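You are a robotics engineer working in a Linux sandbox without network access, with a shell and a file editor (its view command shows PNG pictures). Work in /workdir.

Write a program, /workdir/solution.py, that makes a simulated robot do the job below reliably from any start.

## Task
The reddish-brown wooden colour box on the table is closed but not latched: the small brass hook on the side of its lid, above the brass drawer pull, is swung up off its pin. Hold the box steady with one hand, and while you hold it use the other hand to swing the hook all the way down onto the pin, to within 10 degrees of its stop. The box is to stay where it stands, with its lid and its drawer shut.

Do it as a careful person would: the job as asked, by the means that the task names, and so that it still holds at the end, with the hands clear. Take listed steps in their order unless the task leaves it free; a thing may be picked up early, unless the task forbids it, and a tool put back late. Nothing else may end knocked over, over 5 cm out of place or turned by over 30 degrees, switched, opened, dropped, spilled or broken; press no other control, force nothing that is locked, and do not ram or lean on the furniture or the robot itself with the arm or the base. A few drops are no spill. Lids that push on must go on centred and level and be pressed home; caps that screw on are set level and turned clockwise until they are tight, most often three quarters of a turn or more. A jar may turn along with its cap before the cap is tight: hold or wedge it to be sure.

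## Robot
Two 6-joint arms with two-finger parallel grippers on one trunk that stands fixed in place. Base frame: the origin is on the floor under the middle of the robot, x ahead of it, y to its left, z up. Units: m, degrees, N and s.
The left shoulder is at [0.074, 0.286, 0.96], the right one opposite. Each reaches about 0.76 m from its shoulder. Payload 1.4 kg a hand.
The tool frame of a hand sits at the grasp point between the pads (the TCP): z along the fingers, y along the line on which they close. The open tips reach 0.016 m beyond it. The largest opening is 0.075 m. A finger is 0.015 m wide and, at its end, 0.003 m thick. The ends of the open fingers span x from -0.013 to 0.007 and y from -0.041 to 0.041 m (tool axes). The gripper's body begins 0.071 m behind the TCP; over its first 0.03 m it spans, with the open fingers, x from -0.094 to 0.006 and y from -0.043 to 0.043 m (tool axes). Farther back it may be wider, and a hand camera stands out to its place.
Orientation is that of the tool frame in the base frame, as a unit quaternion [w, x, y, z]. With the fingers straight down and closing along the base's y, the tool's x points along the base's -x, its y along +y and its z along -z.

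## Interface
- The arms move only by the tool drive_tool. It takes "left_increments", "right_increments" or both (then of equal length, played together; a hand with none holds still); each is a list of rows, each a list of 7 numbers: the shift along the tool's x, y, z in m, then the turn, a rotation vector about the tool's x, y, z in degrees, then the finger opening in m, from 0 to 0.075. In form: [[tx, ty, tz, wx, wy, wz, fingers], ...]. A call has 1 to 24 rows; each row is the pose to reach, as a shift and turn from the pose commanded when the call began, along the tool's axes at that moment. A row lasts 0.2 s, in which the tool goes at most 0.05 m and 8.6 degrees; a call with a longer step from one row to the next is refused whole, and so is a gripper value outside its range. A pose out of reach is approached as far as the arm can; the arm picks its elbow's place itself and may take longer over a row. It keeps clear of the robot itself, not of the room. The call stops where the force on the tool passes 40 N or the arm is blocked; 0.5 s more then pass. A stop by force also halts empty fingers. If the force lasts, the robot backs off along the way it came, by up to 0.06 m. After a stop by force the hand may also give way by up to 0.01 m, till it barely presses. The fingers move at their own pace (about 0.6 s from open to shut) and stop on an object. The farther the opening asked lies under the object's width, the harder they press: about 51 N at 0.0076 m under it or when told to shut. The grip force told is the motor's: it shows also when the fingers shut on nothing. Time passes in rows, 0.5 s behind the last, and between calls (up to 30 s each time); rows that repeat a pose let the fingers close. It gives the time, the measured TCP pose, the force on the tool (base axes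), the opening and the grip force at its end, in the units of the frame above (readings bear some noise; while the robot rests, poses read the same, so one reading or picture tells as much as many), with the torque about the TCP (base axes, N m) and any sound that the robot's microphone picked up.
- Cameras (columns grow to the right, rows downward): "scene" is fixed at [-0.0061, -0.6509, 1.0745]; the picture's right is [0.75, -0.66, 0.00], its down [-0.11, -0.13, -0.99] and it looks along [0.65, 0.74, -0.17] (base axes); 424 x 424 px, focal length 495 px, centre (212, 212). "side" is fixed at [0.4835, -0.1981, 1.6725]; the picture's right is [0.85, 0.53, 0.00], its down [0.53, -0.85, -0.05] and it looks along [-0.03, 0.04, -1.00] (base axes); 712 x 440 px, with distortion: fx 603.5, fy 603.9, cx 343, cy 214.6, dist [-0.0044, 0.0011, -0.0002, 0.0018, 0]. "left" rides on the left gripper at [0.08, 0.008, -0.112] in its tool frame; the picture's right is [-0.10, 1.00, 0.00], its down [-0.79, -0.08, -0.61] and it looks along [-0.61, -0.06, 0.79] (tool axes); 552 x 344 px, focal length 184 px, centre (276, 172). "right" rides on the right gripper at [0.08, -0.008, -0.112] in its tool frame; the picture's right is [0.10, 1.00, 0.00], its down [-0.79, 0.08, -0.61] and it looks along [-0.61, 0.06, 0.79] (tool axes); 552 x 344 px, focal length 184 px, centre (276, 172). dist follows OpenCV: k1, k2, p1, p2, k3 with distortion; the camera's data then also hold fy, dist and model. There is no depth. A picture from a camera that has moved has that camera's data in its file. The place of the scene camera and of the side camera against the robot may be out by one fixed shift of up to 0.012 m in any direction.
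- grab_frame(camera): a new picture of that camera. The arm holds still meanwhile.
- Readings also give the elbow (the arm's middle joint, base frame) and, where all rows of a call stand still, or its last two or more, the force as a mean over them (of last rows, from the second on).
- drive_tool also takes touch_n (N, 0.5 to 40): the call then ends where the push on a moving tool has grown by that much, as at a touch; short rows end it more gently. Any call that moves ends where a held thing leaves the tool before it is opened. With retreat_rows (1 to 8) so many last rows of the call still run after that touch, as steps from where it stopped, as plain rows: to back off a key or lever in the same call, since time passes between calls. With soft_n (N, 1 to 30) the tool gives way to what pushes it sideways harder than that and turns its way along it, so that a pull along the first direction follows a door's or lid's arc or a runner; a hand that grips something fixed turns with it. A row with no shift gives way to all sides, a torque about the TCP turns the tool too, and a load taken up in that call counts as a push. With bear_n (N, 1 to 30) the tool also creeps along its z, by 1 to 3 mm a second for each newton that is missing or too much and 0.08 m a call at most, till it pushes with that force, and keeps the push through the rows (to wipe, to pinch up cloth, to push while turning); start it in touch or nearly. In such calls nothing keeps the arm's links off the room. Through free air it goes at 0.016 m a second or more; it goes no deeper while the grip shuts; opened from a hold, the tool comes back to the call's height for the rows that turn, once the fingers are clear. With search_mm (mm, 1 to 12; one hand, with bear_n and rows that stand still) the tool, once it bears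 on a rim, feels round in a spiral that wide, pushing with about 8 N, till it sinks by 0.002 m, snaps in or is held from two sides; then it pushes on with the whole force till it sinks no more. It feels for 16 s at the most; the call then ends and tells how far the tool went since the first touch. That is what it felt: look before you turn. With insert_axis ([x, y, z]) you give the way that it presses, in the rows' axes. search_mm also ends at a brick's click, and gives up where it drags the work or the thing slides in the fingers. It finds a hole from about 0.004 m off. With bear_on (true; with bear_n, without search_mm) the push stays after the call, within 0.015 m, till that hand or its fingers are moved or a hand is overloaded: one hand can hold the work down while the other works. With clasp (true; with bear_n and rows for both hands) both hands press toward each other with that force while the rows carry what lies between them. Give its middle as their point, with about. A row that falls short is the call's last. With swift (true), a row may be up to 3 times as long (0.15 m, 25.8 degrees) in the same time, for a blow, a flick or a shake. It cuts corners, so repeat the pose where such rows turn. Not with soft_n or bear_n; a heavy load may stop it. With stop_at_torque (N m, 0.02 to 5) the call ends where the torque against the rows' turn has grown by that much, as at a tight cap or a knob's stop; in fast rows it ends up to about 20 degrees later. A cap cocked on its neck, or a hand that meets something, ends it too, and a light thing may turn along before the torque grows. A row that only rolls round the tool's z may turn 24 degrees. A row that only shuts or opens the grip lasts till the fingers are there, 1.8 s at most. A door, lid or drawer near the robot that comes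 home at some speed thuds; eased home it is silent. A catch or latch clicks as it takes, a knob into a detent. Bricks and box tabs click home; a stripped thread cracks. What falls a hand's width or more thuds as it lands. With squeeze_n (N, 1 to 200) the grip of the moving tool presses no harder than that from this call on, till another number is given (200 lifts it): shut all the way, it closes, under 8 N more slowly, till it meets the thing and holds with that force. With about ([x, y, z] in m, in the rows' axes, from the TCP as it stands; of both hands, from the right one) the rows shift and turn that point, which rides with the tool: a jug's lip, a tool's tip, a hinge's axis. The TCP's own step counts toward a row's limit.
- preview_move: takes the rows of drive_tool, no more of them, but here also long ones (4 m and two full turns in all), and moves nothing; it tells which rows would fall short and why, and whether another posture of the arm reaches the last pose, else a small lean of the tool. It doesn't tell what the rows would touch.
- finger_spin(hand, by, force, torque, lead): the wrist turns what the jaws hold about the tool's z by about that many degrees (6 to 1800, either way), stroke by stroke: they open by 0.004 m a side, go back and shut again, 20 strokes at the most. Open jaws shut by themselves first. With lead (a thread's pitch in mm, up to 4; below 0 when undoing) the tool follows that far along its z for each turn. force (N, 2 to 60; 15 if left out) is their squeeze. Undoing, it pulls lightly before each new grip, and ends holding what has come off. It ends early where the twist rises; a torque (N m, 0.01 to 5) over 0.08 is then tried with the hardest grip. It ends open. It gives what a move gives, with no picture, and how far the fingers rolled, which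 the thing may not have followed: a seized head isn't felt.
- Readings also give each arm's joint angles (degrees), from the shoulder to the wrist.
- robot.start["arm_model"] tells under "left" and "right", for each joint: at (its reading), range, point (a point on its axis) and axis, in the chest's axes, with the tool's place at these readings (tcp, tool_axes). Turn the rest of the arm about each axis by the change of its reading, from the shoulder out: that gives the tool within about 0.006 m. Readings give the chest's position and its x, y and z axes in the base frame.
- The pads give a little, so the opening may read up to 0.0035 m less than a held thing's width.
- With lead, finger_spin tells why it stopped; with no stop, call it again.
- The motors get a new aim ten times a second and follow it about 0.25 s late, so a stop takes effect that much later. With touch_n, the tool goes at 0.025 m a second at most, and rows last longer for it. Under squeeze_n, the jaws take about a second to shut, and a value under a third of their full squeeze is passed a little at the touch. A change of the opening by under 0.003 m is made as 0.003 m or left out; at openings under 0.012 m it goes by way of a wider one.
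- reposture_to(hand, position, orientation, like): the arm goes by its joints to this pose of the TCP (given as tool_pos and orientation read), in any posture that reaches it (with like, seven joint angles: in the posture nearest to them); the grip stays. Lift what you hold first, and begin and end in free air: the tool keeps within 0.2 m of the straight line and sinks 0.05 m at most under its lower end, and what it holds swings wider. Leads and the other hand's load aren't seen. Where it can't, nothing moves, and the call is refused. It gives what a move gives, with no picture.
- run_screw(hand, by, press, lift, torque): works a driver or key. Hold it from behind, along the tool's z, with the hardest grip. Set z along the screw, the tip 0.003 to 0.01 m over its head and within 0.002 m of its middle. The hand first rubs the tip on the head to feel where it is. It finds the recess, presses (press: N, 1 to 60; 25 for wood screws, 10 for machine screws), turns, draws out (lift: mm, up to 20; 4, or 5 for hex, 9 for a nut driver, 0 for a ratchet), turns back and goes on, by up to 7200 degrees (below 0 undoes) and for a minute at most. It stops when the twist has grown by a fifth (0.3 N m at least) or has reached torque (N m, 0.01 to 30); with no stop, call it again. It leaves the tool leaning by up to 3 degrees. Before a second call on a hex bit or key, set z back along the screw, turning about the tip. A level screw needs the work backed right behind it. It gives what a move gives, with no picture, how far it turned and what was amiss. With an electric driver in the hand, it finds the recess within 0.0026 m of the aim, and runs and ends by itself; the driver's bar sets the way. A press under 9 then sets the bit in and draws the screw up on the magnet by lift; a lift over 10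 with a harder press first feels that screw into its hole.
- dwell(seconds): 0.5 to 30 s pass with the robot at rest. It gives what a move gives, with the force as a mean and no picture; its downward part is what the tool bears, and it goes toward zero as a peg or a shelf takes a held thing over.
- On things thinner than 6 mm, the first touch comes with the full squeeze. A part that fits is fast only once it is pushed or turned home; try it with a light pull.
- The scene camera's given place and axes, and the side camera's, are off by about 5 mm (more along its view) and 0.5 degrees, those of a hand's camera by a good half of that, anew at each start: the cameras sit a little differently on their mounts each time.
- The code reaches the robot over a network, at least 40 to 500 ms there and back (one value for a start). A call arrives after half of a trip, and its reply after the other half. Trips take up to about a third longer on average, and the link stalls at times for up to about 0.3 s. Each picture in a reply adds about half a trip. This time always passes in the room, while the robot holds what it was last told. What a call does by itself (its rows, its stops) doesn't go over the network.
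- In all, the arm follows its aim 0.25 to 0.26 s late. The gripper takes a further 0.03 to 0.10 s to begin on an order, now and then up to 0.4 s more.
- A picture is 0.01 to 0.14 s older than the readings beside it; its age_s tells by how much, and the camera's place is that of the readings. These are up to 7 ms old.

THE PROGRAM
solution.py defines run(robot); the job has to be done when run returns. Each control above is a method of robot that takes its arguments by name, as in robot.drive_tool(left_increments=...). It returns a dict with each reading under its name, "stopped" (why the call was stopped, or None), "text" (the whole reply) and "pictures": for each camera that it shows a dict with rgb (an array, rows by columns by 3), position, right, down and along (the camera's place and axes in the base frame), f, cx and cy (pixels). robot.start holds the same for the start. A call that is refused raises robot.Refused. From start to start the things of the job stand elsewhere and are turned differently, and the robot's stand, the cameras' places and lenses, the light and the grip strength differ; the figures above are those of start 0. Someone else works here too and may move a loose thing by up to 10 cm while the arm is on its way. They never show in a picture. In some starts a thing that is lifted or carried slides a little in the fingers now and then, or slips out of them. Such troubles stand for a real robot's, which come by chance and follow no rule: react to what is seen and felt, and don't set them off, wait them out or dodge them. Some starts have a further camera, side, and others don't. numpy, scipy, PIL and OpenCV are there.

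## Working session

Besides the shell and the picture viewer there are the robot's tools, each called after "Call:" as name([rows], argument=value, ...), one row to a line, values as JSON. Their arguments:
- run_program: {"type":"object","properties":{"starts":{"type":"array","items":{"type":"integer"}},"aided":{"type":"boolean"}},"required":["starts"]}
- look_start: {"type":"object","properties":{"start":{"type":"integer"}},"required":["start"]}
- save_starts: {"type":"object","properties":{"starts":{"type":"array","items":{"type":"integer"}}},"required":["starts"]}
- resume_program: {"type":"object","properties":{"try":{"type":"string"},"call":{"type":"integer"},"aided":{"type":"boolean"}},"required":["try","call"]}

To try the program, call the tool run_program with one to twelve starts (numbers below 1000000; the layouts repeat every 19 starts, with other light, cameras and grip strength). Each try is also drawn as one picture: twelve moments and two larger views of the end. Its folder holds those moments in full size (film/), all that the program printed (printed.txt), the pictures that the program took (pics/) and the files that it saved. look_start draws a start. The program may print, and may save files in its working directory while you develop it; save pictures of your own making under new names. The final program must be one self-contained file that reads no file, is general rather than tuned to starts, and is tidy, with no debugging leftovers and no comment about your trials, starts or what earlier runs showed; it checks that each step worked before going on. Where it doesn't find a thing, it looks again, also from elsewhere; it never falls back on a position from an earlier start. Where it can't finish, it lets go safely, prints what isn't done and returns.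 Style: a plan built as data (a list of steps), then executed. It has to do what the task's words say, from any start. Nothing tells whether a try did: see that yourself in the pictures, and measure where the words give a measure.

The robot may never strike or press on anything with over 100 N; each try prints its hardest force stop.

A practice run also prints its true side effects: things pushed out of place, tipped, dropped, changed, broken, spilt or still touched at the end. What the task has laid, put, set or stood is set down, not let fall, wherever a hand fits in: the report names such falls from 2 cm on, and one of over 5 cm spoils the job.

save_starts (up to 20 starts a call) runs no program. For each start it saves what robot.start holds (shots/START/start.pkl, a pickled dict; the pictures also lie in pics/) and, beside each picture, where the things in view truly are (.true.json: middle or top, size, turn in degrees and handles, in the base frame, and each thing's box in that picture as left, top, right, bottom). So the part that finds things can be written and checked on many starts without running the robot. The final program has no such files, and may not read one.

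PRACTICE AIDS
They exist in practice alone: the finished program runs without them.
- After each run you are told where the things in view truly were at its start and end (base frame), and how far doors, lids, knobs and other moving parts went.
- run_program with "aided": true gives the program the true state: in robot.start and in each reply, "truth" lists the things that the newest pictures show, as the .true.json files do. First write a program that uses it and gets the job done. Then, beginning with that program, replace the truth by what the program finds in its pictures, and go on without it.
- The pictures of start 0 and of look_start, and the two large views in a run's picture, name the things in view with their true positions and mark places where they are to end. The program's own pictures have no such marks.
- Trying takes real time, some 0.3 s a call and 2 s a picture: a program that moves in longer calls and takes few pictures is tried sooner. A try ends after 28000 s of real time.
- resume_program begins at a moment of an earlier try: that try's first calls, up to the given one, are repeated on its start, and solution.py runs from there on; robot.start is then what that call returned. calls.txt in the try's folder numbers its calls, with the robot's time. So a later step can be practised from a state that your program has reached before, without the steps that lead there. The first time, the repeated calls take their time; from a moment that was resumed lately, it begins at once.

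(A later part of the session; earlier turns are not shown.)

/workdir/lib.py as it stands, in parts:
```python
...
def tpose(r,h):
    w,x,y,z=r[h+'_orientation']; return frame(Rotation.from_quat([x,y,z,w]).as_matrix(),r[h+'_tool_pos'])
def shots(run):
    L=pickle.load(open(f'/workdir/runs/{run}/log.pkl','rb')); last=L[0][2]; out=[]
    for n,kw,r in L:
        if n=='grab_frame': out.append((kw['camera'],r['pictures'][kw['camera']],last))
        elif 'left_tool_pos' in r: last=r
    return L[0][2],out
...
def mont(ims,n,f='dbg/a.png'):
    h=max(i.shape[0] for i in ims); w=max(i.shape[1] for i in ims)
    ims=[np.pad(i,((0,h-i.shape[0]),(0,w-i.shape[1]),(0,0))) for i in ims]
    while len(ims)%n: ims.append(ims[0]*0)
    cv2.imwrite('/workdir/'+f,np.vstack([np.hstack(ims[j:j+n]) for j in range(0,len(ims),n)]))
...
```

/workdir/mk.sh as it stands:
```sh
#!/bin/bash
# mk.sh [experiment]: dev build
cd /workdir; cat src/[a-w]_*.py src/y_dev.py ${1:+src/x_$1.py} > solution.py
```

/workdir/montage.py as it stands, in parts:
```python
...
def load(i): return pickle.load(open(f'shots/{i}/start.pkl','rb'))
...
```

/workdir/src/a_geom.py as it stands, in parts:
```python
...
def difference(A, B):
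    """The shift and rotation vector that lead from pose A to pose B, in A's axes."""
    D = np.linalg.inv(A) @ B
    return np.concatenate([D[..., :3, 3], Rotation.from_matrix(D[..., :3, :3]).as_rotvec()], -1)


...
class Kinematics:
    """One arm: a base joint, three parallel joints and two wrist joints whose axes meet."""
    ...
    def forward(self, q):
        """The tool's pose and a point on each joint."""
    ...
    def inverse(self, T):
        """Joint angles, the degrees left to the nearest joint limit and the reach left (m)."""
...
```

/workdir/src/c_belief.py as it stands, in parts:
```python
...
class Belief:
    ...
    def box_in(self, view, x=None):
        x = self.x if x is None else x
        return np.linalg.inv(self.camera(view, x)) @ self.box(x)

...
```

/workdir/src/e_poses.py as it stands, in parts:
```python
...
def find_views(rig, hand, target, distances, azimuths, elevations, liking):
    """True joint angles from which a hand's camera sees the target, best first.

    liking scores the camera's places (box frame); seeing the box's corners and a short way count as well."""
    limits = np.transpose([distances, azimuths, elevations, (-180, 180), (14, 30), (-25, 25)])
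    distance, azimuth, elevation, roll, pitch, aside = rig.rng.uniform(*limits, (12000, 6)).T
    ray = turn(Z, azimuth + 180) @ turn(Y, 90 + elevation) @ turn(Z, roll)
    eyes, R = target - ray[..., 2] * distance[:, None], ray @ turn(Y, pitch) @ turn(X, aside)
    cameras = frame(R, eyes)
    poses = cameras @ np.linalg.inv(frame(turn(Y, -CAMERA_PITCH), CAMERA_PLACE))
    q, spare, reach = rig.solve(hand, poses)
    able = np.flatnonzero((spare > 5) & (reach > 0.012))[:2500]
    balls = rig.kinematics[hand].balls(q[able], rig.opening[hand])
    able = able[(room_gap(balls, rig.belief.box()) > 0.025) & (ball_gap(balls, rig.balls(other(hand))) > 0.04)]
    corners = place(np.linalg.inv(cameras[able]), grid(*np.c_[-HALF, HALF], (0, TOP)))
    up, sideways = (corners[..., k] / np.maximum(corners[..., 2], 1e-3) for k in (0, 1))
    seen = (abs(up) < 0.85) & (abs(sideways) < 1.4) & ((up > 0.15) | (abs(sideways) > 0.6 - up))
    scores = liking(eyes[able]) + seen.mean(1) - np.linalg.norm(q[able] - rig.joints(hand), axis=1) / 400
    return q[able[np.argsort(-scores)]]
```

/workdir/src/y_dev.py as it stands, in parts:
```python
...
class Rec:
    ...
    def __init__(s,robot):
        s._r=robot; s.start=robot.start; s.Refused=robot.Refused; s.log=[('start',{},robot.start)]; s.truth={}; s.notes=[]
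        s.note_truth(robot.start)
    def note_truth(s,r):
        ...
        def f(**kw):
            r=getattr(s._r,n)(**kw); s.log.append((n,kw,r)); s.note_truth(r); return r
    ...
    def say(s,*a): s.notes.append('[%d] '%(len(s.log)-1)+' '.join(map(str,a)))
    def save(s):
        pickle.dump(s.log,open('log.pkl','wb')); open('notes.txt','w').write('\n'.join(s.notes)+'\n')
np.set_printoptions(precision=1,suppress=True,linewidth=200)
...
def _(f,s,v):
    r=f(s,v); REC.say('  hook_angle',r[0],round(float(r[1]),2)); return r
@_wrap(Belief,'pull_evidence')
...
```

```bash
cd /workdir; sed -n '/CHOSE/,$p' runs/008_start0/notes.txt | cut -c1-200
```

```text
[16] CHOSE box [ 580.  -141.   760.9  -52.1] right (-1, 1) [-90.  32.  10.] hold [-56.3  20.9  81. ] slant 42 off [ 0.9 -0.2  0.4 -3.7  0.3 -0.3] [-0.2  0.4 -1.   0.   1.2  1. ]
[16] travel left [34. 57. 46. 35. 82. 17.]
[20]   look side 39/40 scene 56/63 left 62/64 err [-5.9 -2.2  2. ] hook 80.0 0.3s
[21] step left to [-56.3  20.9 101. ] err [-0.1 -0.   2.3] dq [-0.2  1.9  3.6 -6.  -0.5 -0.2] lag [-0.3  1.5 -0.7  0.4 -0.6 -0.4] F [-1.6, -0.4, 2.3]
[22]   look left 71/82 err [ 0.1 -0.1  2.3] hook 80.0 0.1s
[23] step left to [-56.3  20.9  85. ] err [-1.1  0.1 -2.2] dq [-0.2  1.4  1.7 -2.3 -0.5 -0.2] lag [-0.2  1.  -0.2  0.1 -0.2 -0.2] F [-6.8, 3.5, 0.5]
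[24]   look left 74/88 err [-1.3  0.8 -2.2] hook 80.0 0.2s
[25] step left to [-56.3  20.9  81. ] err [-0.2 -1.8  1.2] dq [ 0.3  0.2 -0.3  0.1  0.2  0.3] lag [ 0.2  1.   0.3 -0.6  0.8  0.5] F [-5.8, 4.0, 1.7]
[26] step left to [-56.3  20.9  79. ] err [0.  2.  3.8] dq [-0.2 -0.   0.1 -0.3  0.5  0.4] lag [-0.1  1.2  0.7 -0.9  0.4  0.1] F [-6.2, 4.9, 0.6]
[28] support left 3.55 tip [-56.5  22.3  81.4] lag [-0.1  2.   0.9  3.   0.9 -0.4] [-3.53, 2.27, 3.55]
[30] support left 6.26 tip [-57.1  22.4  81. ] lag [-0.1  2.7  1.   4.3  1.1 -0.6] [1.3, -1.01, 6.26]
[32] support left 7.52 tip [-57.4  23.2  80.7] lag [-0.   3.1  1.9  4.9  1.4 -0.6] [2.48, -1.63, 7.52]
[34] support left 9.15 tip [-57.8  23.5  80.3] lag [-0.   3.5  2.7  5.7  1.5 -0.6] [1.16, -0.91, 9.15]
[35]   look left 75/89 err [0.6 2.2 3.4] hook 79.9 0.2s
[36] support left 8.94 tip [-55.7  23.1  82.5] lag [-0.   3.7  2.4  5.9  1.5 -0.6] [1.1, -1.02, 8.94]
[36] travel right [ -6.  42. 103.  19.  26.  24.]
[38]   look right 27/35 err [-0.5  1.1 -0.3] hook 79.8 0.7s
[38]   hook_angle None 0.0
[38] travel right [-0. 49. 78. 56. 44. 21.]
[40]   look right 26/36 err [ 1.9 -1.   0.7] hook 79.8 0.7s
[40]   hook_angle None 0.0
[40] travel right [  4.  35.  95.  37.  90. -19.]
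[42]   look right 17/17 err [-4.  -3.4 -1.7] hook 79.7 0.2s
[42]   hook_angle None 0.0
[42] travel right [ -1.  33. 123. -18.  36.  43.]
[44]   look right 28/34 err [2.4 1.9 0.3] hook 79.7 0.2s
[44]   hook_angle None 0.0
[44] SETBACK the hook could not be made out
[44] travel right [  5.  23. 107.  18.  81.  58.]
[46]   look right 44/67 err [-0.3 -0.3 -3. ] hook 79.6 0.7s
[47] step right to [ -3.8 -81.3  88.2] err [-0.8 -0.5 -1.5] dq [ 0.1  1.8  1.6 -3.3  0.1  0.4] lag [ 0.2  0.5  0.7 -0.8  0.5  0.6] F [0.1, -1.0, 1.5]
[48]   look right 38/62 err [-0.6 -0.6 -1.4] hook 79.6 0.5s
[49] step right to [ -3.8 -80.3  76.2] err [ 0.1 -0.4 -0.8] dq [ 0.1  1.3  1.1 -2.8  0.3  0.3] lag [ 0.2  0.5  0.6 -0.6  0.3  0.3] F [0.2, 0.2, 1.6]
[50]   look right 45/68 err [-0.  -0.3 -0.7] hook 79.6 0.5s
[51] step right to [ -3.8 -77.5  72.2] err [1.2 1.5 1.7] dq [ 0.2  0.8 -0.5 -0.8  0.1  0.1] lag [ 0.2  0.7 -0.4 -0.4  0.2  0.2] F [-3.8, -1.1, 0.5]
[52]   look right 45/69 err [1.4 1.4 1.8] hook 79.6 0.4s
[53] step right to [ -3.8 -77.5  72.2] err [-1.5 -2.5 -3.5] dq [ 0.   0.2  0.6  0.2 -0.  -0. ] lag [0.2 0.5 0.2 0.5 0.2 0.3] F [0.8, -1.0, 2.2]
[54]   look right 43/68 err [-1.5 -2.6 -3.4] hook 79.5 0.5s
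[55] step right to [ -3.8 -77.5  72.2] err [-0.1 -1.1  0.4] dq [ 0.  -0.2 -0.7  0.8  0.2 -0. ] lag [ 0.1 -0.9 -0.2 -0.3 -0.1  0.3] F [0.0, -0.6, -1.6]
[56]   look right 44/68 err [-0.3 -1.3 -0.3] hook 79.5 0.5s
[57] step right to [ -3.8 -77.5  72.2] err [1.5 0.4 1.2] dq [-0.3 -0.   0.1 -0.8 -0.5  0. ] lag [-0.1 -0.9  0.6 -0.6 -0.3  0.2] F [3.3, 1.2, -2.1]
[58]   look right 48/69 err [0.1 1.2 1.1] hook 79.5 0.4s
[59] step right to [ -3.8 -77.5  72.2] err [ 0.5 -0.5  0.3] dq [-0.1 -0.2  0.4 -0.1  0.2  0.2] lag [ 0.  -0.8  0.4 -0.6  0.3  0. ] F [4.2, 0.5, -0.3]
[60]   look right 43/68 err [ 0.2 -0.2  0.5] hook 79.5 0.5s
[61] step right to [ -3.8 -77.5  67.8] err [ 0.5 -0.1 -0.4] dq [ 0.1  0.6  0.5 -1.2  0.3  0. ] lag [-0.1  0.6  0.2 -0.3  0.   0. ] F [0.3, 0.2, 3.0]
[62]   look right 44/68 err [ 1.  -0.1  0.2] hook 79.4 0.5s
[63] step right to [ -3.8 -77.5  63.5] err [0.8 0.  0.8] dq [ 0.   0.4  0.3 -0.8  0.   0. ] lag [-0.1  0.8  0.2 -0.3 -0.6 -0. ] F [-1.0, 0.0, 1.5]
[64]   look right 43/68 err [ 0.9 -0.2  0.8] hook 77.5 0.5s
[65] step right to [ -3.8 -77.5  59.2] err [ 0.2 -0.2 -0.4] dq [-0.1  0.8  0.3 -0.9 -0.5 -0.5] lag [-0.   0.6  0.2 -0.2 -0.3 -0.2] F [-0.4, 0.5, 1.3]
[66]   look right 45/70 err [-0.2  0.1 -0.2] hook 30.6 0.5s
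[67] step right to [ -3.8 -77.5  54.8] err [ 0.1 -0.6 -0.2] dq [ 0.   0.5  0.4 -0.8  0.3 -0.1] lag [-0.   0.7  0.1 -0.1  0.2 -0.1] F [0.3, -0.6, 2.5]
[68]   look right 47/71 err [ 0.  -0.5 -0.3] hook 20.0 0.6s
[69] step right to [ -3.8 -77.5  50.5] err [-0.9  0.2 -0.3] dq [-0.   0.8 -0.  -0.6 -0.4 -0.2] lag [-0.   0.5  0.3 -0.4 -0.1  0. ] F [-0.5, 0.3, 1.8]
[70]   look right 49/73 err [-0.9  0.1 -0.3] hook 16.0 0.4s
[71] step right to [ -3.8 -77.5  46.2] err [ 0.3  0.7 -0.2] dq [ 0.1  0.6  0.2 -1.   0.4  0.1] lag [-0.1  0.5  0.5 -0.5  0.1 -0.1] F [0.8, -0.6, 2.5]
[72]   look right 46/73 err [0.4 0.7 0.5] hook 8.5 0.5s
[73] step right to [ -1.4 -77.5  46.2] err [-0.5  0.7  0.9] dq [-0.3  0.1 -0.3  0.1 -0.4 -0.1] lag [-0.2  0.6 -0.2 -0.6 -0.1 -0. ] F [-3.0, 0.5, 1.9]
[74]   look right 50/72 err [-1.2  0.9  0.7] hook 4.7 0.7s
[75] step right to [  1.1 -77.5  46.2] err [-1.4  0.3 -0.4] dq [-0.3  0.3 -0.4  0.3 -0.1 -0. ] lag [-0.3  0.5 -0.2 -0.9  0.   0. ] F [-5.2, -0.3, 0.4]
[76]   look right 46/73 err [-1.7  0.2 -0.5] hook -0.0 0.5s
[77] step right to [  1.1 -77.5  46.2] err [-1.7  0.2 -0.6] dq [ 0.  0.  0. -0.  0.  0.] lag [-0.4  0.5 -0.2 -0.6  0.   0. ] F [-3.9, 0.4, 1.1]
[78]   look right 44/72 err [-1.6  0.1 -0.5] hook -0.0 0.5s
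[79] step right to [  3.5 -77.5  46.2] err [-3.7 -0.  -0.2] dq [-0.2  0.1 -0.1  0.1 -0.5 -0.1] lag [-0.6  0.6 -0.5 -0.6  0.2 -0.6] F [-5.3, 0.4, 1.1]
[80]   look right 46/72 err [-4.   0.3 -0.1] hook -0.0 0.5s
[81] step right to [  3.5 -77.5  46.2] err [-3.5 -0.4 -0.6] dq [-0.2  0.1 -0.1  0.2 -0.4 -0.3] lag [-0.5  0.5 -0.5 -0.8  0.9 -0.5] F [-4.2, 2.0, 1.8]
[82]   look right 47/72 err [-3.7 -0.5 -0.5] hook -0.0 0.5s
[83] step right to [-11.8 -81.3  46.2] err [0.4 0.3 1.6] dq [ 1.6 -2.2  3.1 -1.6  1.9  1.6] lag [ 0.1 -0.7  0.4 -0.6  0.2  0.2] F [3.8, -0.4, -1.5]
[84] step right to [-11.8 -81.3  71.2] err [ 1.6 -2.2 -0.5] dq [-0.3 -3.2 -1.5  5.  -0.1  0.2] lag [-0.2 -0.7 -0.7  0.5 -0.2  0.1] F [0.1, 1.2, -3.0]
[85] step right to [ -3.8 -82.3 106.2] err [ 1.7 -1.3 -0.5] dq [-0.9 -3.  -4.8  7.9 -0.3 -1.4] lag [-0.3 -0.7 -0.6  0.3 -0.5 -0.4] F [0.0, 1.0, -2.2]
[85] travel right [ -4.  39. 115.  -8.  23.  19.]
[87]   look right 28/29 err [2.4 0.7 0.1] hook -0.0 0.1s
[87]   hook_angle None 0.0
[87] travel right [ -4.  34. 124. -28.  29.  59.]
[89]   look right 27/33 err [ 0.1  0.  -2.8] hook -0.0 0.1s
[89]   hook_angle None 0.0
[89] travel right [ -5.  40. 108.  10.  28.  60.]
[91]   look right 23/28 err [-1.5  0.6  0.1] hook -0.0 0.1s
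[91]   hook_angle None 0.0
[91] travel right [-5. 50. 79. 62. 63.  6.]
[93]   look right 28/32 err [ 0.4 -0.3  0.2] hook -0.0 0.1s
[93]   hook_angle None 0.0
[93] SETBACK the hook could not be made out
[94] support left 8.5 tip [-55.2  24.5  82.4] lag [-0.   3.8  2.1  6.3  1.6 -0.5] [0.2, -0.12, 8.5]
[94] travel right [  4.  -1. 106.  75.  90.   5.]
[96] step left to [-56.3  20.9 131. ] err [-0.   0.3  0.1] dq [  0.5  -0.3 -10.9  11.9   0.8  -0.5] lag [ 0.  -1.6  0.9 -0.7 -0.1  0. ] F [8.7, -5.6, -1.1]
[96] travel left [48. 20. 80. 75. 91. 45.]
```

View /workdir/runs/008_start0/film.png

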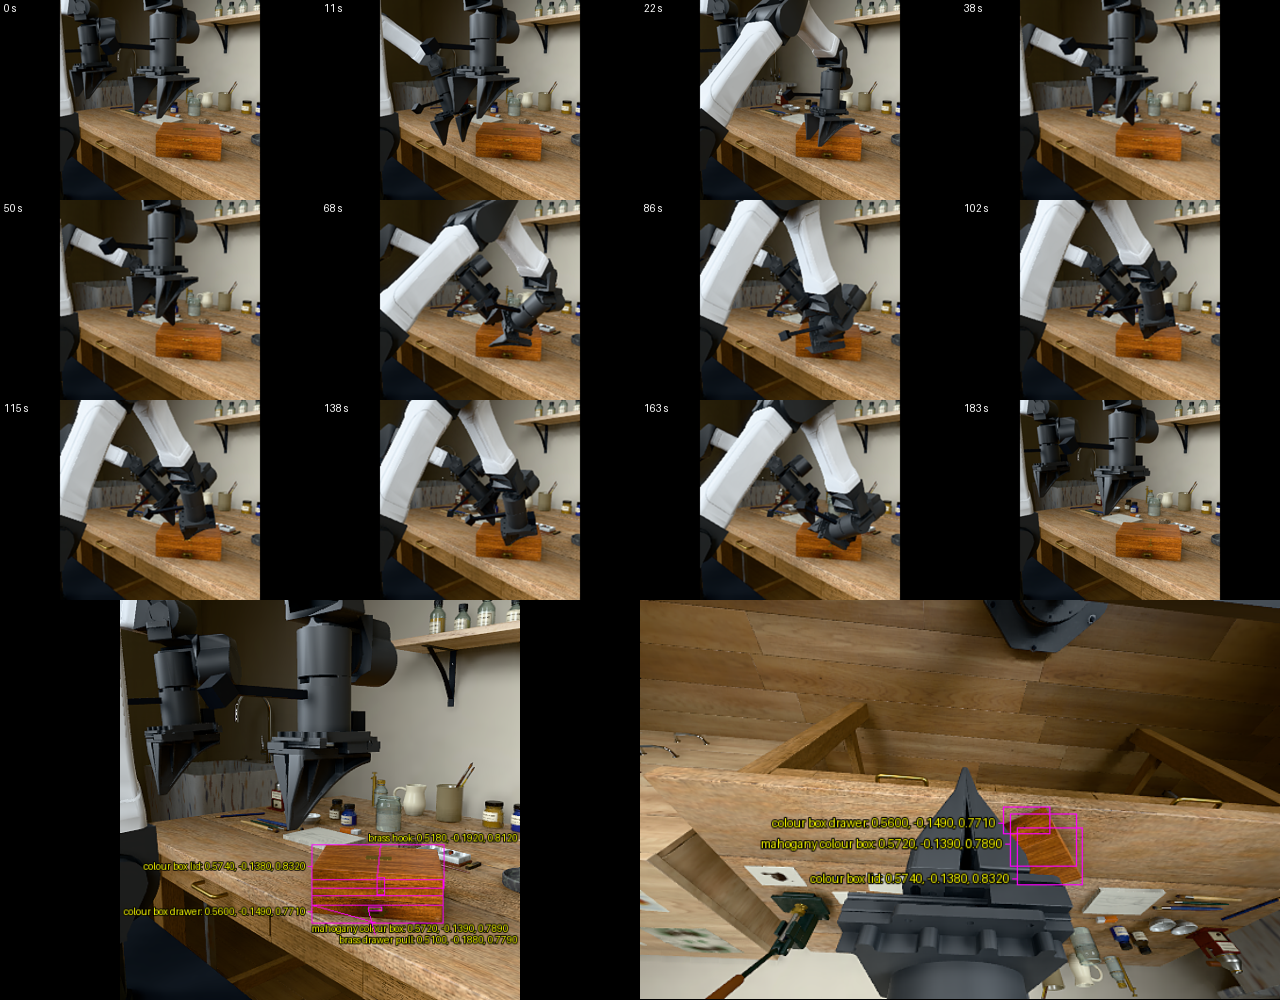

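```bash
cd /workdir; cat >> lib.py <<'E'
class Replay:
    """feeds a logged run to the current code for as long as it makes the same kinds of calls"""
    class Refused(Exception): pass
    def __init__(s,run):
        s.L=pickle.load(open(f'/workdir/runs/{run}/log.pkl','rb')); s.start=s.L[0][2]; s.i=0
E
python3 - <<'E'
s=open('src/y_dev.py').read()
s=s.replace("""    r=f(s,v); REC.say('  hook_angle',r[0],round(float(r[1]),2)); return r""","""    r=f(s,v); REC.say('  hook_angle',r[0],round(float(r[1]),2)); REC.hooks.append((len(REC.log)-1,v.name,s.box_in(v),v.free.astype(np.uint8),r)); return r""")
s=s.replace("s.notes=[]\n","s.notes=[]; s.hooks=[]\n").replace("pickle.dump(s.log,open('log.pkl','wb'));","pickle.dump(s.log,open('log.pkl','wb')); pickle.dump(s.hooks,open('hooks.pkl','wb'));")
open('src/y_dev.py','w').write(s)
E
cat > t19.py <<'E'
from lib import *
L=pickle.load(open('runs/008_start0/log.pkl','rb'))
ims=[L[i][2]['pictures']['right']['rgb'][:,:,::-1] for i in (38,40,42,87,89,93)]
mont(ims,2)
E
python3 t19.py
```

```text
(no output)
```

View /workdir/dbg/a.png

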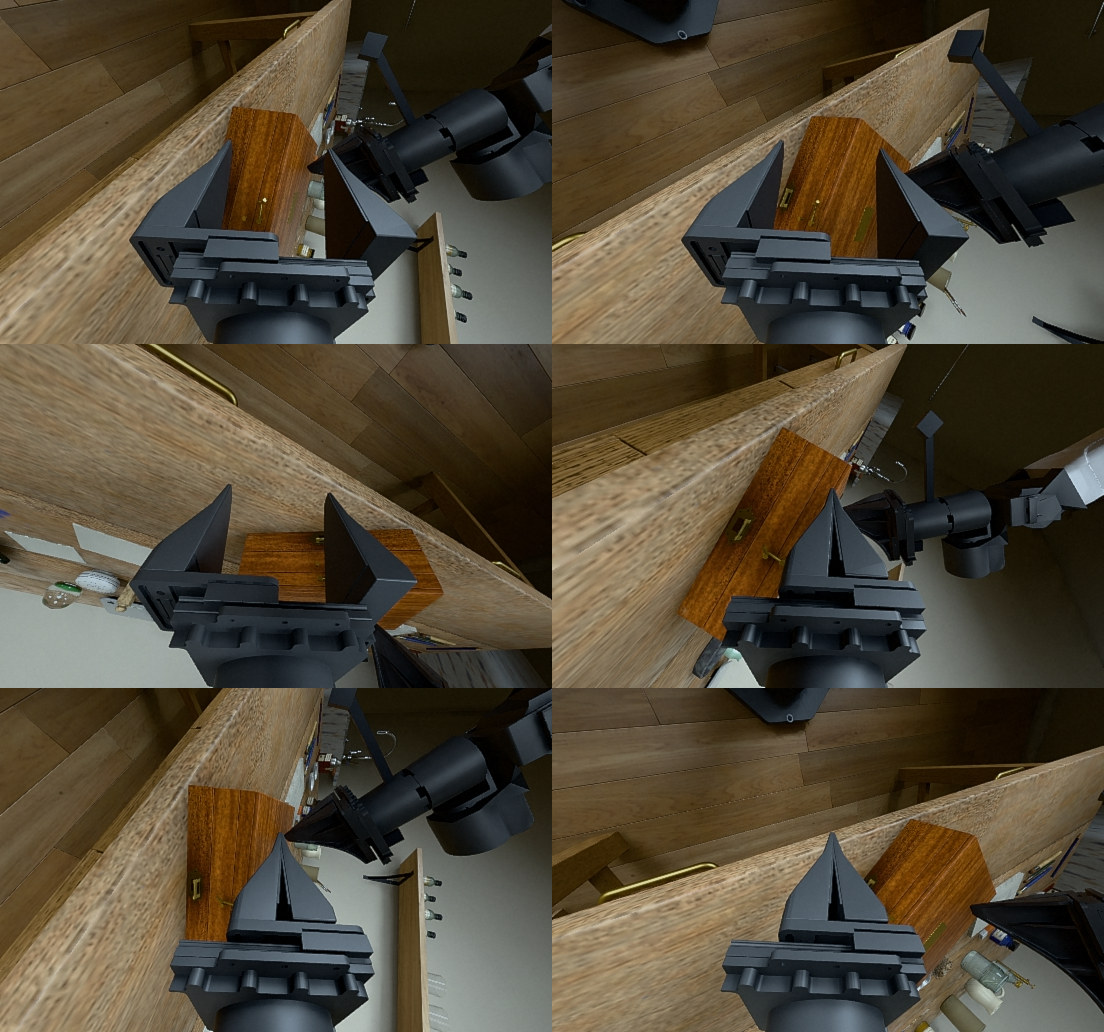

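```bash
cd /workdir; sed -i 's/ray @ turn(Y, pitch) @ turn(X, aside)/ray @ turn(Y, -pitch) @ turn(X, aside)/' src/e_poses.py; python3 - <<'E'
import pickle
T=pickle.load(open('truth.pkl','rb'))
for k,v in T.items(): print(k,[round(float(x),2) for x in v])
E
./mk.sh seq
```

```text
0 [0.57, -0.14, 0.76, -51.8]
1 [0.71, -0.07, 0.76, -47.0]
2 [0.61, 0.08, 0.76, -45.0]
3 [0.65, 0.06, 0.76, 30.0]
4 [0.64, -0.12, 0.76, -22.1]
5 [0.72, -0.06, 0.76, -95.0]
6 [0.59, -0.16, 0.76, -58.8]
7 [0.64, -0.04, 0.76, 55.6]
8 [0.68, -0.11, 0.76, -89.2]
9 [0.63, -0.08, 0.76, -99.9]
10 [0.61, 0.1, 0.76, -3.7]
11 [0.54, -0.09, 0.76, 79.8]
12 [0.62, -0.02, 0.76, 9.1]
13 [0.59, -0.07, 0.76, -34.9]
14 [0.57, 0.06, 0.76, 169.3]
15 [0.61, -0.07, 0.76, -67.0]
16 [0.64, 0.08, 0.76, -112.2]
17 [0.59, -0.22, 0.76, -52.2]
18 [0.63, -0.1, 0.76, -113.0]
```

Call:
run_program(starts=[3,7,5], aided=true)

```text
start 3: the program ran to its end; ended at 141 s after 95 calls; force stops 0; side effects: none; picture: runs/009_start3/film.png
truly, at the start (base frame, m): mahogany colour box middle [0.653, 0.054, 0.789], turned 30.0 degrees; brass hook middle [0.686, -0.014, 0.825], turned to 80.0 degrees (shut 0.0, open 80.0)
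truly, at the end (base frame, m): mahogany colour box middle [0.653, 0.055, 0.789], turned 29.0 degrees; brass hook middle [0.697, -0.007, 0.812], turned to -0.0 degrees (shut 0.0, open 80.0)
truly, parts that move: brass hook turns from 0 (shut) to 80 (open) degrees: 80 at the start, -0 to 80 on the way, -0 at the end; colour box lid turns from 0 (shut) to 100 (open) degrees: -0 at the start, -0 to -0 on the way, -0 at the end; colour box drawer slides from 0 (shut) to 110 (open) mm: 0 at the start, 0 to 0 on the way, 0 at the end; brass drawer pull turns from 0 (shut) to 85 (open) degrees: 0.1 at the start, 0.1 to 1 on the way, 1 at the end; pen drawer slides from 0 (shut) to 320 (open) mm: 0 at the start, 0 to 0 on the way, 0 at the end; right ribbon tab turns from 0 (shut) to 50 (open) degrees: -1 at the start, -1 to -1 on the way, -1 at the end

start 7: the program crashed; ended at 65 s after 37 calls; force stops 0; side effects: none; picture: runs/009_start7/film.png
truly, at the start (base frame, m): mahogany colour box middle [0.646, -0.045, 0.789], turned 56.0 degrees; brass hook middle [0.705, -0.092, 0.825], turned to 80.0 degrees (shut 0.0, open 80.0); colour box lid middle [0.644, -0.044, 0.832], turned to -0.0 degrees (shut 0.0, open 100.0); colour box drawer middle [0.659, -0.054, 0.771], slid to 0.0 (shut 0.0, open 0.11)
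truly, at the end (base frame, m): mahogany colour box middle [0.646, -0.045, 0.789], turned 56.0 degrees; brass hook middle [0.705, -0.092, 0.825], turned to 79.9 degrees (shut 0.0, open 80.0); colour box lid middle [0.644, -0.044, 0.832], turned to -0.0 degrees (shut 0.0, open 100.0); colour box drawer middle [0.659, -0.054, 0.771], slid to 0.0 (shut 0.0, open 0.11); brass drawer pull middle [0.711, -0.09, 0.779], turned to 0.3 degrees (shut 0.0, open 85.0); quill pen middle [0.834, -0.011, 0.763], turned -91.0 degrees; brown pencil stub middle [0.846, -0.017, 0.762], turned -92.0 degrees; fine red brush middle [0.859, -0.011, 0.761], turned -91.0 degrees; dip pen middle [0.875, -0.022, 0.764], turned -90.0 degrees; natural sponge middle [0.925, 0.075, 0.779]; cut glass dish middle [0.925, 0.077, 0.774], turned -90.0 degrees; slant palette middle [0.926, -0.017, 0.772], turned -90.0 degrees; left ribbon tab middle [0.931, 0.045, 0.765], turned to -0.0 degrees (shut 0.0, open 50.0); wooden cover middle [0.925, -0.019, 0.763], turned -90.0 degrees; gamboge lump middle [0.936, -0.03, 0.776], turned -90.0 degrees; watercolour block middle [0.832, 0.285, 0.765], turned -87.0 degrees
truly, parts that move: brass hook turns from 0 (shut) to 80 (open) degrees: 80 at the start, 79.9 to 80 on the way, 79.9 at the end; colour box lid turns from 0 (shut) to 100 (open) degrees: -0 at the start, -0 to -0 on the way, -0 at the end; colour box drawer slides from 0 (shut) to 110 (open) mm: 0 at the start, 0 to 0 on the way, 0 at the end; brass drawer pull turns from 0 (shut) to 85 (open) degrees: 0.1 at the start, 0.1 to 0.3 on the way, 0.3 at the end; left ribbon tab turns from 0 (shut) to 50 (open) degrees: -0 at the start, -0 to -0 on the way, -0 at the end
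Traceback (most recent call last):
  File "solution.py", line 1109, in run
    try: (globals().get('main') or _run)(REC)
         ~~~~~~~~~~~~~~~~~~~~~~~~~~~~~~~^^^^^
  File "solution.py", line 1113, in main
    J.find_box(); J.find_front(); J.choose_poses(); J.hold_box()
                                                    ~~~~~~~~~~^^
  File "solution.py", line 997, in hold_box
    self.check_hold()
    ~~~~~~~~~~~~~~~^^
  File "solution.py", line 1003, in check_hold
    raise Setback("the hand does not bear on the lid")
<run_path>.Setback: the hand does not bear on the lid

start 5: the program crashed; ended at 53 s after 36 calls; force stops 0; side effects: none; picture: runs/009_start5/film.png
truly, at the start (base frame, m): mahogany colour box middle [0.716, -0.059, 0.789], turned -95.0 degrees; brass hook middle [0.641, -0.047, 0.825], turned to 80.0 degrees (shut 0.0, open 80.0); brass drawer pull middle [0.637, -0.051, 0.779], turned to 0.1 degrees (shut 0.0, open 85.0)
truly, at the end (base frame, m): mahogany colour box middle [0.716, -0.059, 0.789], turned -95.0 degrees; brass hook middle [0.641, -0.047, 0.825], turned to 79.9 degrees (shut 0.0, open 80.0); colour box lid middle [0.718, -0.059, 0.832], turned to -0.0 degrees (shut 0.0, open 100.0); colour box drawer middle [0.7, -0.057, 0.771], slid to 0.0 (shut 0.0, open 0.11); brass drawer pull middle [0.637, -0.051, 0.779], turned to 0.2 degrees (shut 0.0, open 85.0); quill pen middle [0.884, -0.011, 0.763], turned -91.0 degrees; brown pencil stub middle [0.896, -0.017, 0.762], turned -92.0 degrees; fine red brush middle [0.909, -0.011, 0.761], turned -91.0 degrees; dip pen middle [0.925, -0.022, 0.764], turned -90.0 degrees; slate inkstone middle [0.95, -0.235, 0.77], turned -90.0 degrees; gilt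 ink stick middle [0.974, -0.096, 0.764], turned -90.0 degrees; right ribbon tab middle [0.978, -0.084, 0.763], turned to -1.0 degrees (shut 0.0, open 50.0); slant palette middle [0.976, -0.017, 0.772], turned -90.0 degrees; trial card middle [0.865, -0.385, 0.761], turned -94.0 degrees; wooden cover middle [0.975, -0.019, 0.763], turned -90.0 degrees; gamboge lump middle [0.986, -0.03, 0.776], turned -90.0 degrees
truly, parts that move: brass hook turns from 0 (shut) to 80 (open) degrees: 80 at the start, 79.9 to 80 on the way, 79.9 at the end; brass drawer pull turns from 0 (shut) to 85 (open) degrees: 0.1 at the start, 0.1 to 0.2 on the way, 0.2 at the end; colour box lid turns from 0 (shut) to 100 (open) degrees: -0 at the start, -0 to -0 on the way, -0 at the end; colour box drawer slides from 0 (shut) to 110 (open) mm: 0 at the start, 0 to 0 on the way, 0 at the end; left ribbon tab turns from 0 (shut) to 50 (open) degrees: -0 at the start, -0 to -0 on the way, -0 at the end; right ribbon tab turns from 0 (shut) to 50 (open) degrees: -1 at the start, -1 to -1 on the way, -1 at the end
Traceback (most recent call last):
  File "solution.py", line 1109, in run
    try: (globals().get('main') or _run)(REC)
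         ~~~~~~~~~~~~~~~~~~~~~~~~~~~~~~~^^^^^
  File "solution.py", line 1113, in main
    J.find_box(); J.find_front(); J.choose_poses(); J.hold_box()
                                                    ~~~~~~~~~~^^
  File "solution.py", line 997, in hold_box
    self.check_hold()
    ~~~~~~~~~~~~~~~^^
  File "solution.py", line 1003, in check_hold
    raise Setback("the hand does not bear on the lid")
<run_path>.Setback: the hand does not bear on the lid
```

```bash
cd /workdir; for s in 7 5; do echo == $s; sed -n '/CHOSE/,$p' runs/009_start$s/notes.txt | cut -c1-200; done; echo == 3; sed -n '/CHOSE/,$p' runs/009_start3/notes.txt | grep -v ' step ' | cut -c1-160
```

```text
== 7
[16] CHOSE box [645.9 -49.3 762.5  55.4] right (-1,) [-57.   3.  68.] hold [64.1 47.3 78.5] slant 38 off [ 0.5 -0.7  0.7 -0.8  0.6  1.9] [-1.3  0.4 -0.   1.1 -1.  -1.6]
[16] travel left [18. 59. 46. 38. 79. 77.]
[20]   look side 35/35 scene 84/97 left 47/64 err [-0.4  0.2 -0.1] hook 80.0 0.6s
[21] step left to [64.1 47.3 98.5] err [-0.6  0.1 -1. ] dq [ 0.2  1.   4.9 -5.6  0.8  0.4] lag [ 0.1  0.9 -0.1  0.1  0.2  0.1] F [3.7, -1.0, 1.3]
[22]   look left 55/70 err [ 1.9 -0.1 -0.9] hook 80.0 0.1s
[23] step left to [64.1 47.3 82.5] err [-0.8 -0.1  0.5] dq [ 0.1  0.8  1.8 -2.4 -0.4  0.1] lag [ 0.2  0.8  0.2 -0.3 -0.4  0. ] F [5.5, -1.8, 1.2]
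[24]   look left 57/69 err [-0.1 -0.2  0.3] hook 80.0 0.1s
[25] step left to [64.1 47.3 78.5] err [-0.2  0.2  1.3] dq [ 0.  -0.   0.7 -0.7  0.1 -0.1] lag [ 0.1  1.1  0.1 -0.4 -0.4  0.1] F [0.1, 0.1, 1.6]
[26] step left to [64.1 47.3 76.5] err [2.  0.5 2.1] dq [-0.2  0.2 -0.2  0.  -0.2 -0. ] lag [-0.1  1.   0.5 -0.9 -0.4  0.1] F [-4.3, 1.2, 2.7]
[28] support left 3.92 tip [67.2 48.3 76.9] lag [ 0.1  1.9  1.2  3.2  1.5 -0.7] [-3.14, 0.56, 3.92]
[30] support left 6.79 tip [67.  48.5 76.3] lag [ 0.   2.6  1.4  4.6  1.9 -0.9] [3.51, -1.1, 6.79]
[32] support left 7.59 tip [66.7 48.8 76.1] lag [-0.   3.3  1.6  5.8  2.4 -1.1] [3.86, -1.27, 7.59]
[34] support left 7.79 tip [66.6 49.3 75.2] lag [-0.   3.9  1.9  7.   2.8 -1.3] [-0.8, 0.02, 7.79]
[36]   look left 59/69 err [-0.2 -3.6  5.1] hook 79.9 0.1s
[37] support left 0.09 tip [63.9 45.7 79.8] lag [ 0.   0.1 -0.2 -0.4 -0.2 -0. ] [0.65, -0.42, 0.09]
== 5
[16] CHOSE box [730.9 -64.8 762.5 264.8] left (-1, 1) [121.  41.  34.] hold [75.  -7.8 79.5] slant 47 off [ 1.1 -0.7  0.5 -3.3  1.7 -1.8] [-0.5  0.4 -0.7 -1.4  1.2  0.2]
[16] travel right [  9.  55.  63.  16.  84. 111.]
[21]   look side 36/51 scene 39/48 right 47/50 err [-5.1  3.1  3. ] hook 80.0 0.3s
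[22] step right to [75.  -7.8 99.5] err [-1.3 -1.1  0.2] dq [-0.5  1.5  4.7 -5.9 -0.9 -0.6] lag [-0.3  0.9  0.1 -0.1 -0.3 -0.6] F [-0.3, 0.2, 2.0]
[23]   look right 50/89 err [-1.7 -0.5  0.3] hook 80.0 0.6s
[24] step right to [75.  -7.8 83.5] err [-0.2  0.5 -0.4] dq [-0.2  1.8  0.4 -2.  -0.2 -0.2] lag [-0.2  0.5  0.8 -0.7 -0.  -0.6] F [0.2, 0.6, 1.5]
[25]   look right 52/89 err [-0.4  0.8 -0.6] hook 80.0 0.6s
[26] step right to [75.  -7.8 79.5] err [0.7 2.  2.4] dq [ 0.   0.   0.5 -1.   0.5 -0.1] lag [-0.2  0.5  1.  -0.6  0.1 -0.4] F [-1.5, -0.1, 2.2]
[27] step right to [75.  -7.8 77.5] err [-0.3  1.5  3.4] dq [-0.1  0.   0.7 -1.2 -0.6 -0.2] lag [-0.2  0.8  0.6  0.2 -0.1 -0.2] F [0.2, 0.4, 1.5]
[29] support right 4.06 tip [74.9 -6.1 79.4] lag [-0.   2.   0.9  4.8  1.  -0.6] [3.78, 0.37, 4.06]
[31] support right 5.14 tip [75.  -6.3 78.7] lag [-0.1  2.6  1.2  6.6  1.3 -0.9] [-0.96, -0.14, 5.14]
[33] support right 6.85 tip [76.  -6.7 77.9] lag [-0.   3.2  2.   7.5  1.7 -1. ] [-1.89, -0.04, 6.85]
[35]   look right 52/89 err [-1.   4.8  8.4] hook 79.9 0.7s
[36] support right 0.2 tip [74.8 -4.4 83.3] lag [ 0.  -0.   0.  -0.7 -0.1  0. ] [0.39, 0.28, 0.2]
== 3
[16] CHOSE box [658.3  56.5 757.7  29.9] right (-1, 1) [-11.  15.  65.] hold [-29.1  20.8  80.9] slant 41 off [-0.2  1.  -0.4 -0.3 -0.4 -2.2] [ 1.2 -0.4  0.3 -2
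[16] travel left [18. 56. 47. 39. 74.  4.]
[20]   look side 28/32 scene 74/101 left 56/72 err [ 3.2 -0.6  2.1] hook 80.0 0.4s
[22]   look left 74/87 err [ 0.6  1.9 -5.4] hook 80.0 0.1s
[24]   look left 76/86 err [ 2.   1.9 -2.1] hook 80.0 0.1s
[26]   look left 74/88 err [ 0.2 -1.1  4.4] hook 80.0 0.1s
[28]   look left 71/86 err [ 0.4 -0.9  2.5] hook 80.0 0.1s
[32] support left 3.57 tip [-28.2  19.6  80.6] lag [-0.1  2.1  0.7  3.4  1.1 -0.3] [-3.31, 0.85, 3.57]
[34] support left 4.95 tip [-28.   20.4  79.7] lag [-0.   2.5  1.3  4.2  1.4 -0.5] [-3.21, 0.44, 4.95]
[36] support left 6.82 tip [-28.2  20.6  79.2] lag [-0.1  3.   1.9  5.1  1.7 -0.7] [-0.29, 0.01, 6.82]
[38] support left 8.11 tip [-28.   21.   78.7] lag [-0.   3.6  2.1  6.3  2.1 -0.8] [1.03, -0.56, 8.11]
[39]   look left 71/87 err [ 0.9 -1.8  2.4] hook 79.9 0.2s
[40] support left 8.15 tip [-28.2  19.   81.2] lag [-0.   3.6  2.1  6.3  2.1 -0.8] [0.92, -0.51, 8.15]
[40] travel right [ 15.  62.  56.  -2.  48. -60.]
[43]   look right 89/92 err [-11.4  -9.7   2. ] hook 79.8 0.2s
[43]   hook_angle 77 0.22
[43] travel right [13. 73. 45.  1. 58. 70.]
[46]   look right 36/53 err [-2.6 -3.2  0.8] hook 79.8 0.6s
[48]   look right 45/62 err [-0.8 -0.5  1.6] hook 79.8 0.5s
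[50]   look right 47/67 err [1.1 0.  4.6] hook 79.8 0.4s
[52]   look right 49/70 err [-1.2  1.8 -2.3] hook 79.7 0.6s
[54]   look right 49/65 err [ 0.7 -2.   4. ] hook 79.7 0.2s
[56]   look right 49/70 err [ 1.1 -1.1  2.1] hook 79.7 0.7s
[58]   look right 47/69 err [ 0.4 -0.5 -1.8] hook 79.7 0.6s
[60]   look right 49/69 err [ 0.4 -0.5  1.2] hook 79.7 0.6s
[62]   look right 52/67 err [ 0.1 -0.3  0.3] hook 64.2 0.1s
[64]   look right 47/64 err [ 1.7 -0.2  3.5] hook 58.7 0.5s
[66]   look right 47/64 err [ 0.6 -0.2  3.2] hook 55.3 0.6s
[68]   look right 46/65 err [-0.9 -0.7  0.6] hook 40.7 0.7s
[70]   look right 43/65 err [-0.6 -0.7  1.8] hook 27.6 0.6s
[72]   look right 44/62 err [ 0.1 -1.   2.4] hook 12.1 0.8s
[74]   look right 39/61 err [-1.7 -1.6 -2.6] hook 7.5 0.5s
[76]   look right 37/61 err [-0.2 -1.6 -3.5] hook 4.4 0.5s
[78]   look right 38/62 err [-1.7 -1.3 -5. ] hook 1.8 0.7s
[80]   look right 39/61 err [-1.  -1.2 -3.6] hook 1.2 0.6s
[82]   look right 37/61 err [-2.8 -1.2 -3.9] hook 0.2 0.7s
[84]   look right 37/62 err [-4.  -1.1 -0.2] hook -0.0 0.5s
[87] travel right [ 13.  79.  42. -27.  28. -44.]
[90]   look right 91/98 err [6.5 0.3 6. ] hook 0.0 0.2s
[90]   hook_angle 4 0.25
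[91] support left 8.05 tip [-33.6  20.3  81.2] lag [-0.   3.5  2.3  6.   2.  -0.7] [0.21, -0.14, 8.05]
[91] travel right [42. 13. 81. 84. 88. 42.]
[94] travel left [38.  7. 86. 86. 90. 37.]
```

```bash
cd /workdir; python3 - <<'E'
import pickle
for s,i in ((7,35),(5,34)):
    L=pickle.load(open(f'runs/009_start{s}/log.pkl','rb'))
    n,kw,r=L[i]; print(n,r['stopped'],[ (k,v) for k,v in r.items() if k not in L[0][2] and k not in('text','pictures')]); print(r['text'][:400]); print({k:[[round(x,4) for x in row] for row in v] for k,v in kw.items()})
E
```

```text
drive_tool stopped in row 4 (left hand): the arm was blocked (hand on something outside); the commanded pose is now the measured one [("left joints allow a turn about the tool's z of", [200.0, -40.0]), ('stops so far', 1), ('stopped in row 4 (left hand)', 'the arm was blocked (hand on something outside); the commanded pose is now the measured one')]
time: 62.1
left_tool_pos: [0.6371, 0.038, 0.8534]
left_orientation: [0.15, -0.431, 0.84, -0.293]
left_force: [1.4, -1.3, -0.3]
left_torque: [-0.08, -0.04, 0.06]
left_gripper_width: 0.0
left_gripper_force: 39.6
left_joint angles: [17.7, 61.3, 0.0, 52.4, 29.2, 78.9, 75.8]
left_elbow: [0.3, 0.223, 1.0869]
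right_tool_pos: [0.2955, -0.1466, 0.9756]
right_orientation: [-0.003, -0.003, 1.0, 0.003]
right_
{'left_increments': [[0.0003, 0.0036, 0.0018, -0.6719, 0.021, -0.0145, 0.0], [0.0007, 0.0088, 0.0043, -1.6345, 0.0527, -0.0319, 0.0], [0.001, 0.0124, 0.006, -2.3103, 0.0761, -0.0419, 0.0], [0.001, 0.0124, 0.006, -2.3103, 0.0761, -0.0419, 0.0]]}
drive_tool stopped in row 4 (right hand): the arm was blocked (hand on something outside); the commanded pose is now the measured one [("right joints allow a turn about the tool's z of", [0.0, -230.0]), ('stops so far', 1), ('stopped in row 4 (right hand)', 'the arm was blocked (hand on something outside); the commanded pose is now the measured one')]
time: 50.9
left_tool_pos: [0.2516, 0.0993, 1.024]
left_orientation: [-0.004, 0.001, 1.0, 0.003]
left_force: [-0.3, 0.1, -0.6]
left_torque: [0.02, 0.01, 0.0]
left_gripper_width: 0.0752
left_gripper_force: 0.0
left_joint angles: [40.4, 9.6, 0.0, 84.3, 86.8, 90.0, 40.3]
left_elbow: [0.1091, 0.259, 1.22]
right_tool_pos: [0.6972, -0.1375, 0.855]
right_orientation: [0.146, 0.684, 0.607, 0.377]
right_for
{'right_increments': [[-0.002, -0.0043, 0.0018, 0.7334, -0.3714, 0.0163, 0.0], [-0.0048, -0.0105, 0.0042, 1.7846, -0.9014, 0.0364, 0.0], [-0.0067, -0.0148, 0.0059, 2.5229, -1.2721, 0.0484, 0.0], [-0.0067, -0.0148, 0.0059, 2.5229, -1.2721, 0.0484, 0.0]]}
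```

```bash
cd /workdir; cat > t20.py <<'E'
from lib import *
st,_=shots('009_start7')
for run,h,lags in (('009_start7','left',[[0,3.9,1.9,7,2.8,-1.3],[0,4.5,2.4,8.2,3.2,-1.5]]),('009_start5','right',[[0,3.2,2,7.5,1.7,-1],[0,3.9,2.5,8.9,2,-1.2]])):
    L=pickle.load(open(f'runs/{run}/log.pkl','rb')); K=Kinematics(L[0][2],h); q=K.inverse(tpose(L[33][2],h))[0]
    for l in lags:
        d=difference(K.forward(q)[0],K.forward(q+l)[0]); print(run,np.linalg.norm(d[:3])*1e3,np.degrees(np.linalg.norm(d[3:])))
E
python3 t20.py
```

```text
009_start7 80.44545487391626 12.966072899526164
009_start7 94.4019374247021 15.280383088580166
009_start5 80.91666704848355 12.725480925296138
009_start5 97.83107236490412 15.327391841633961
```

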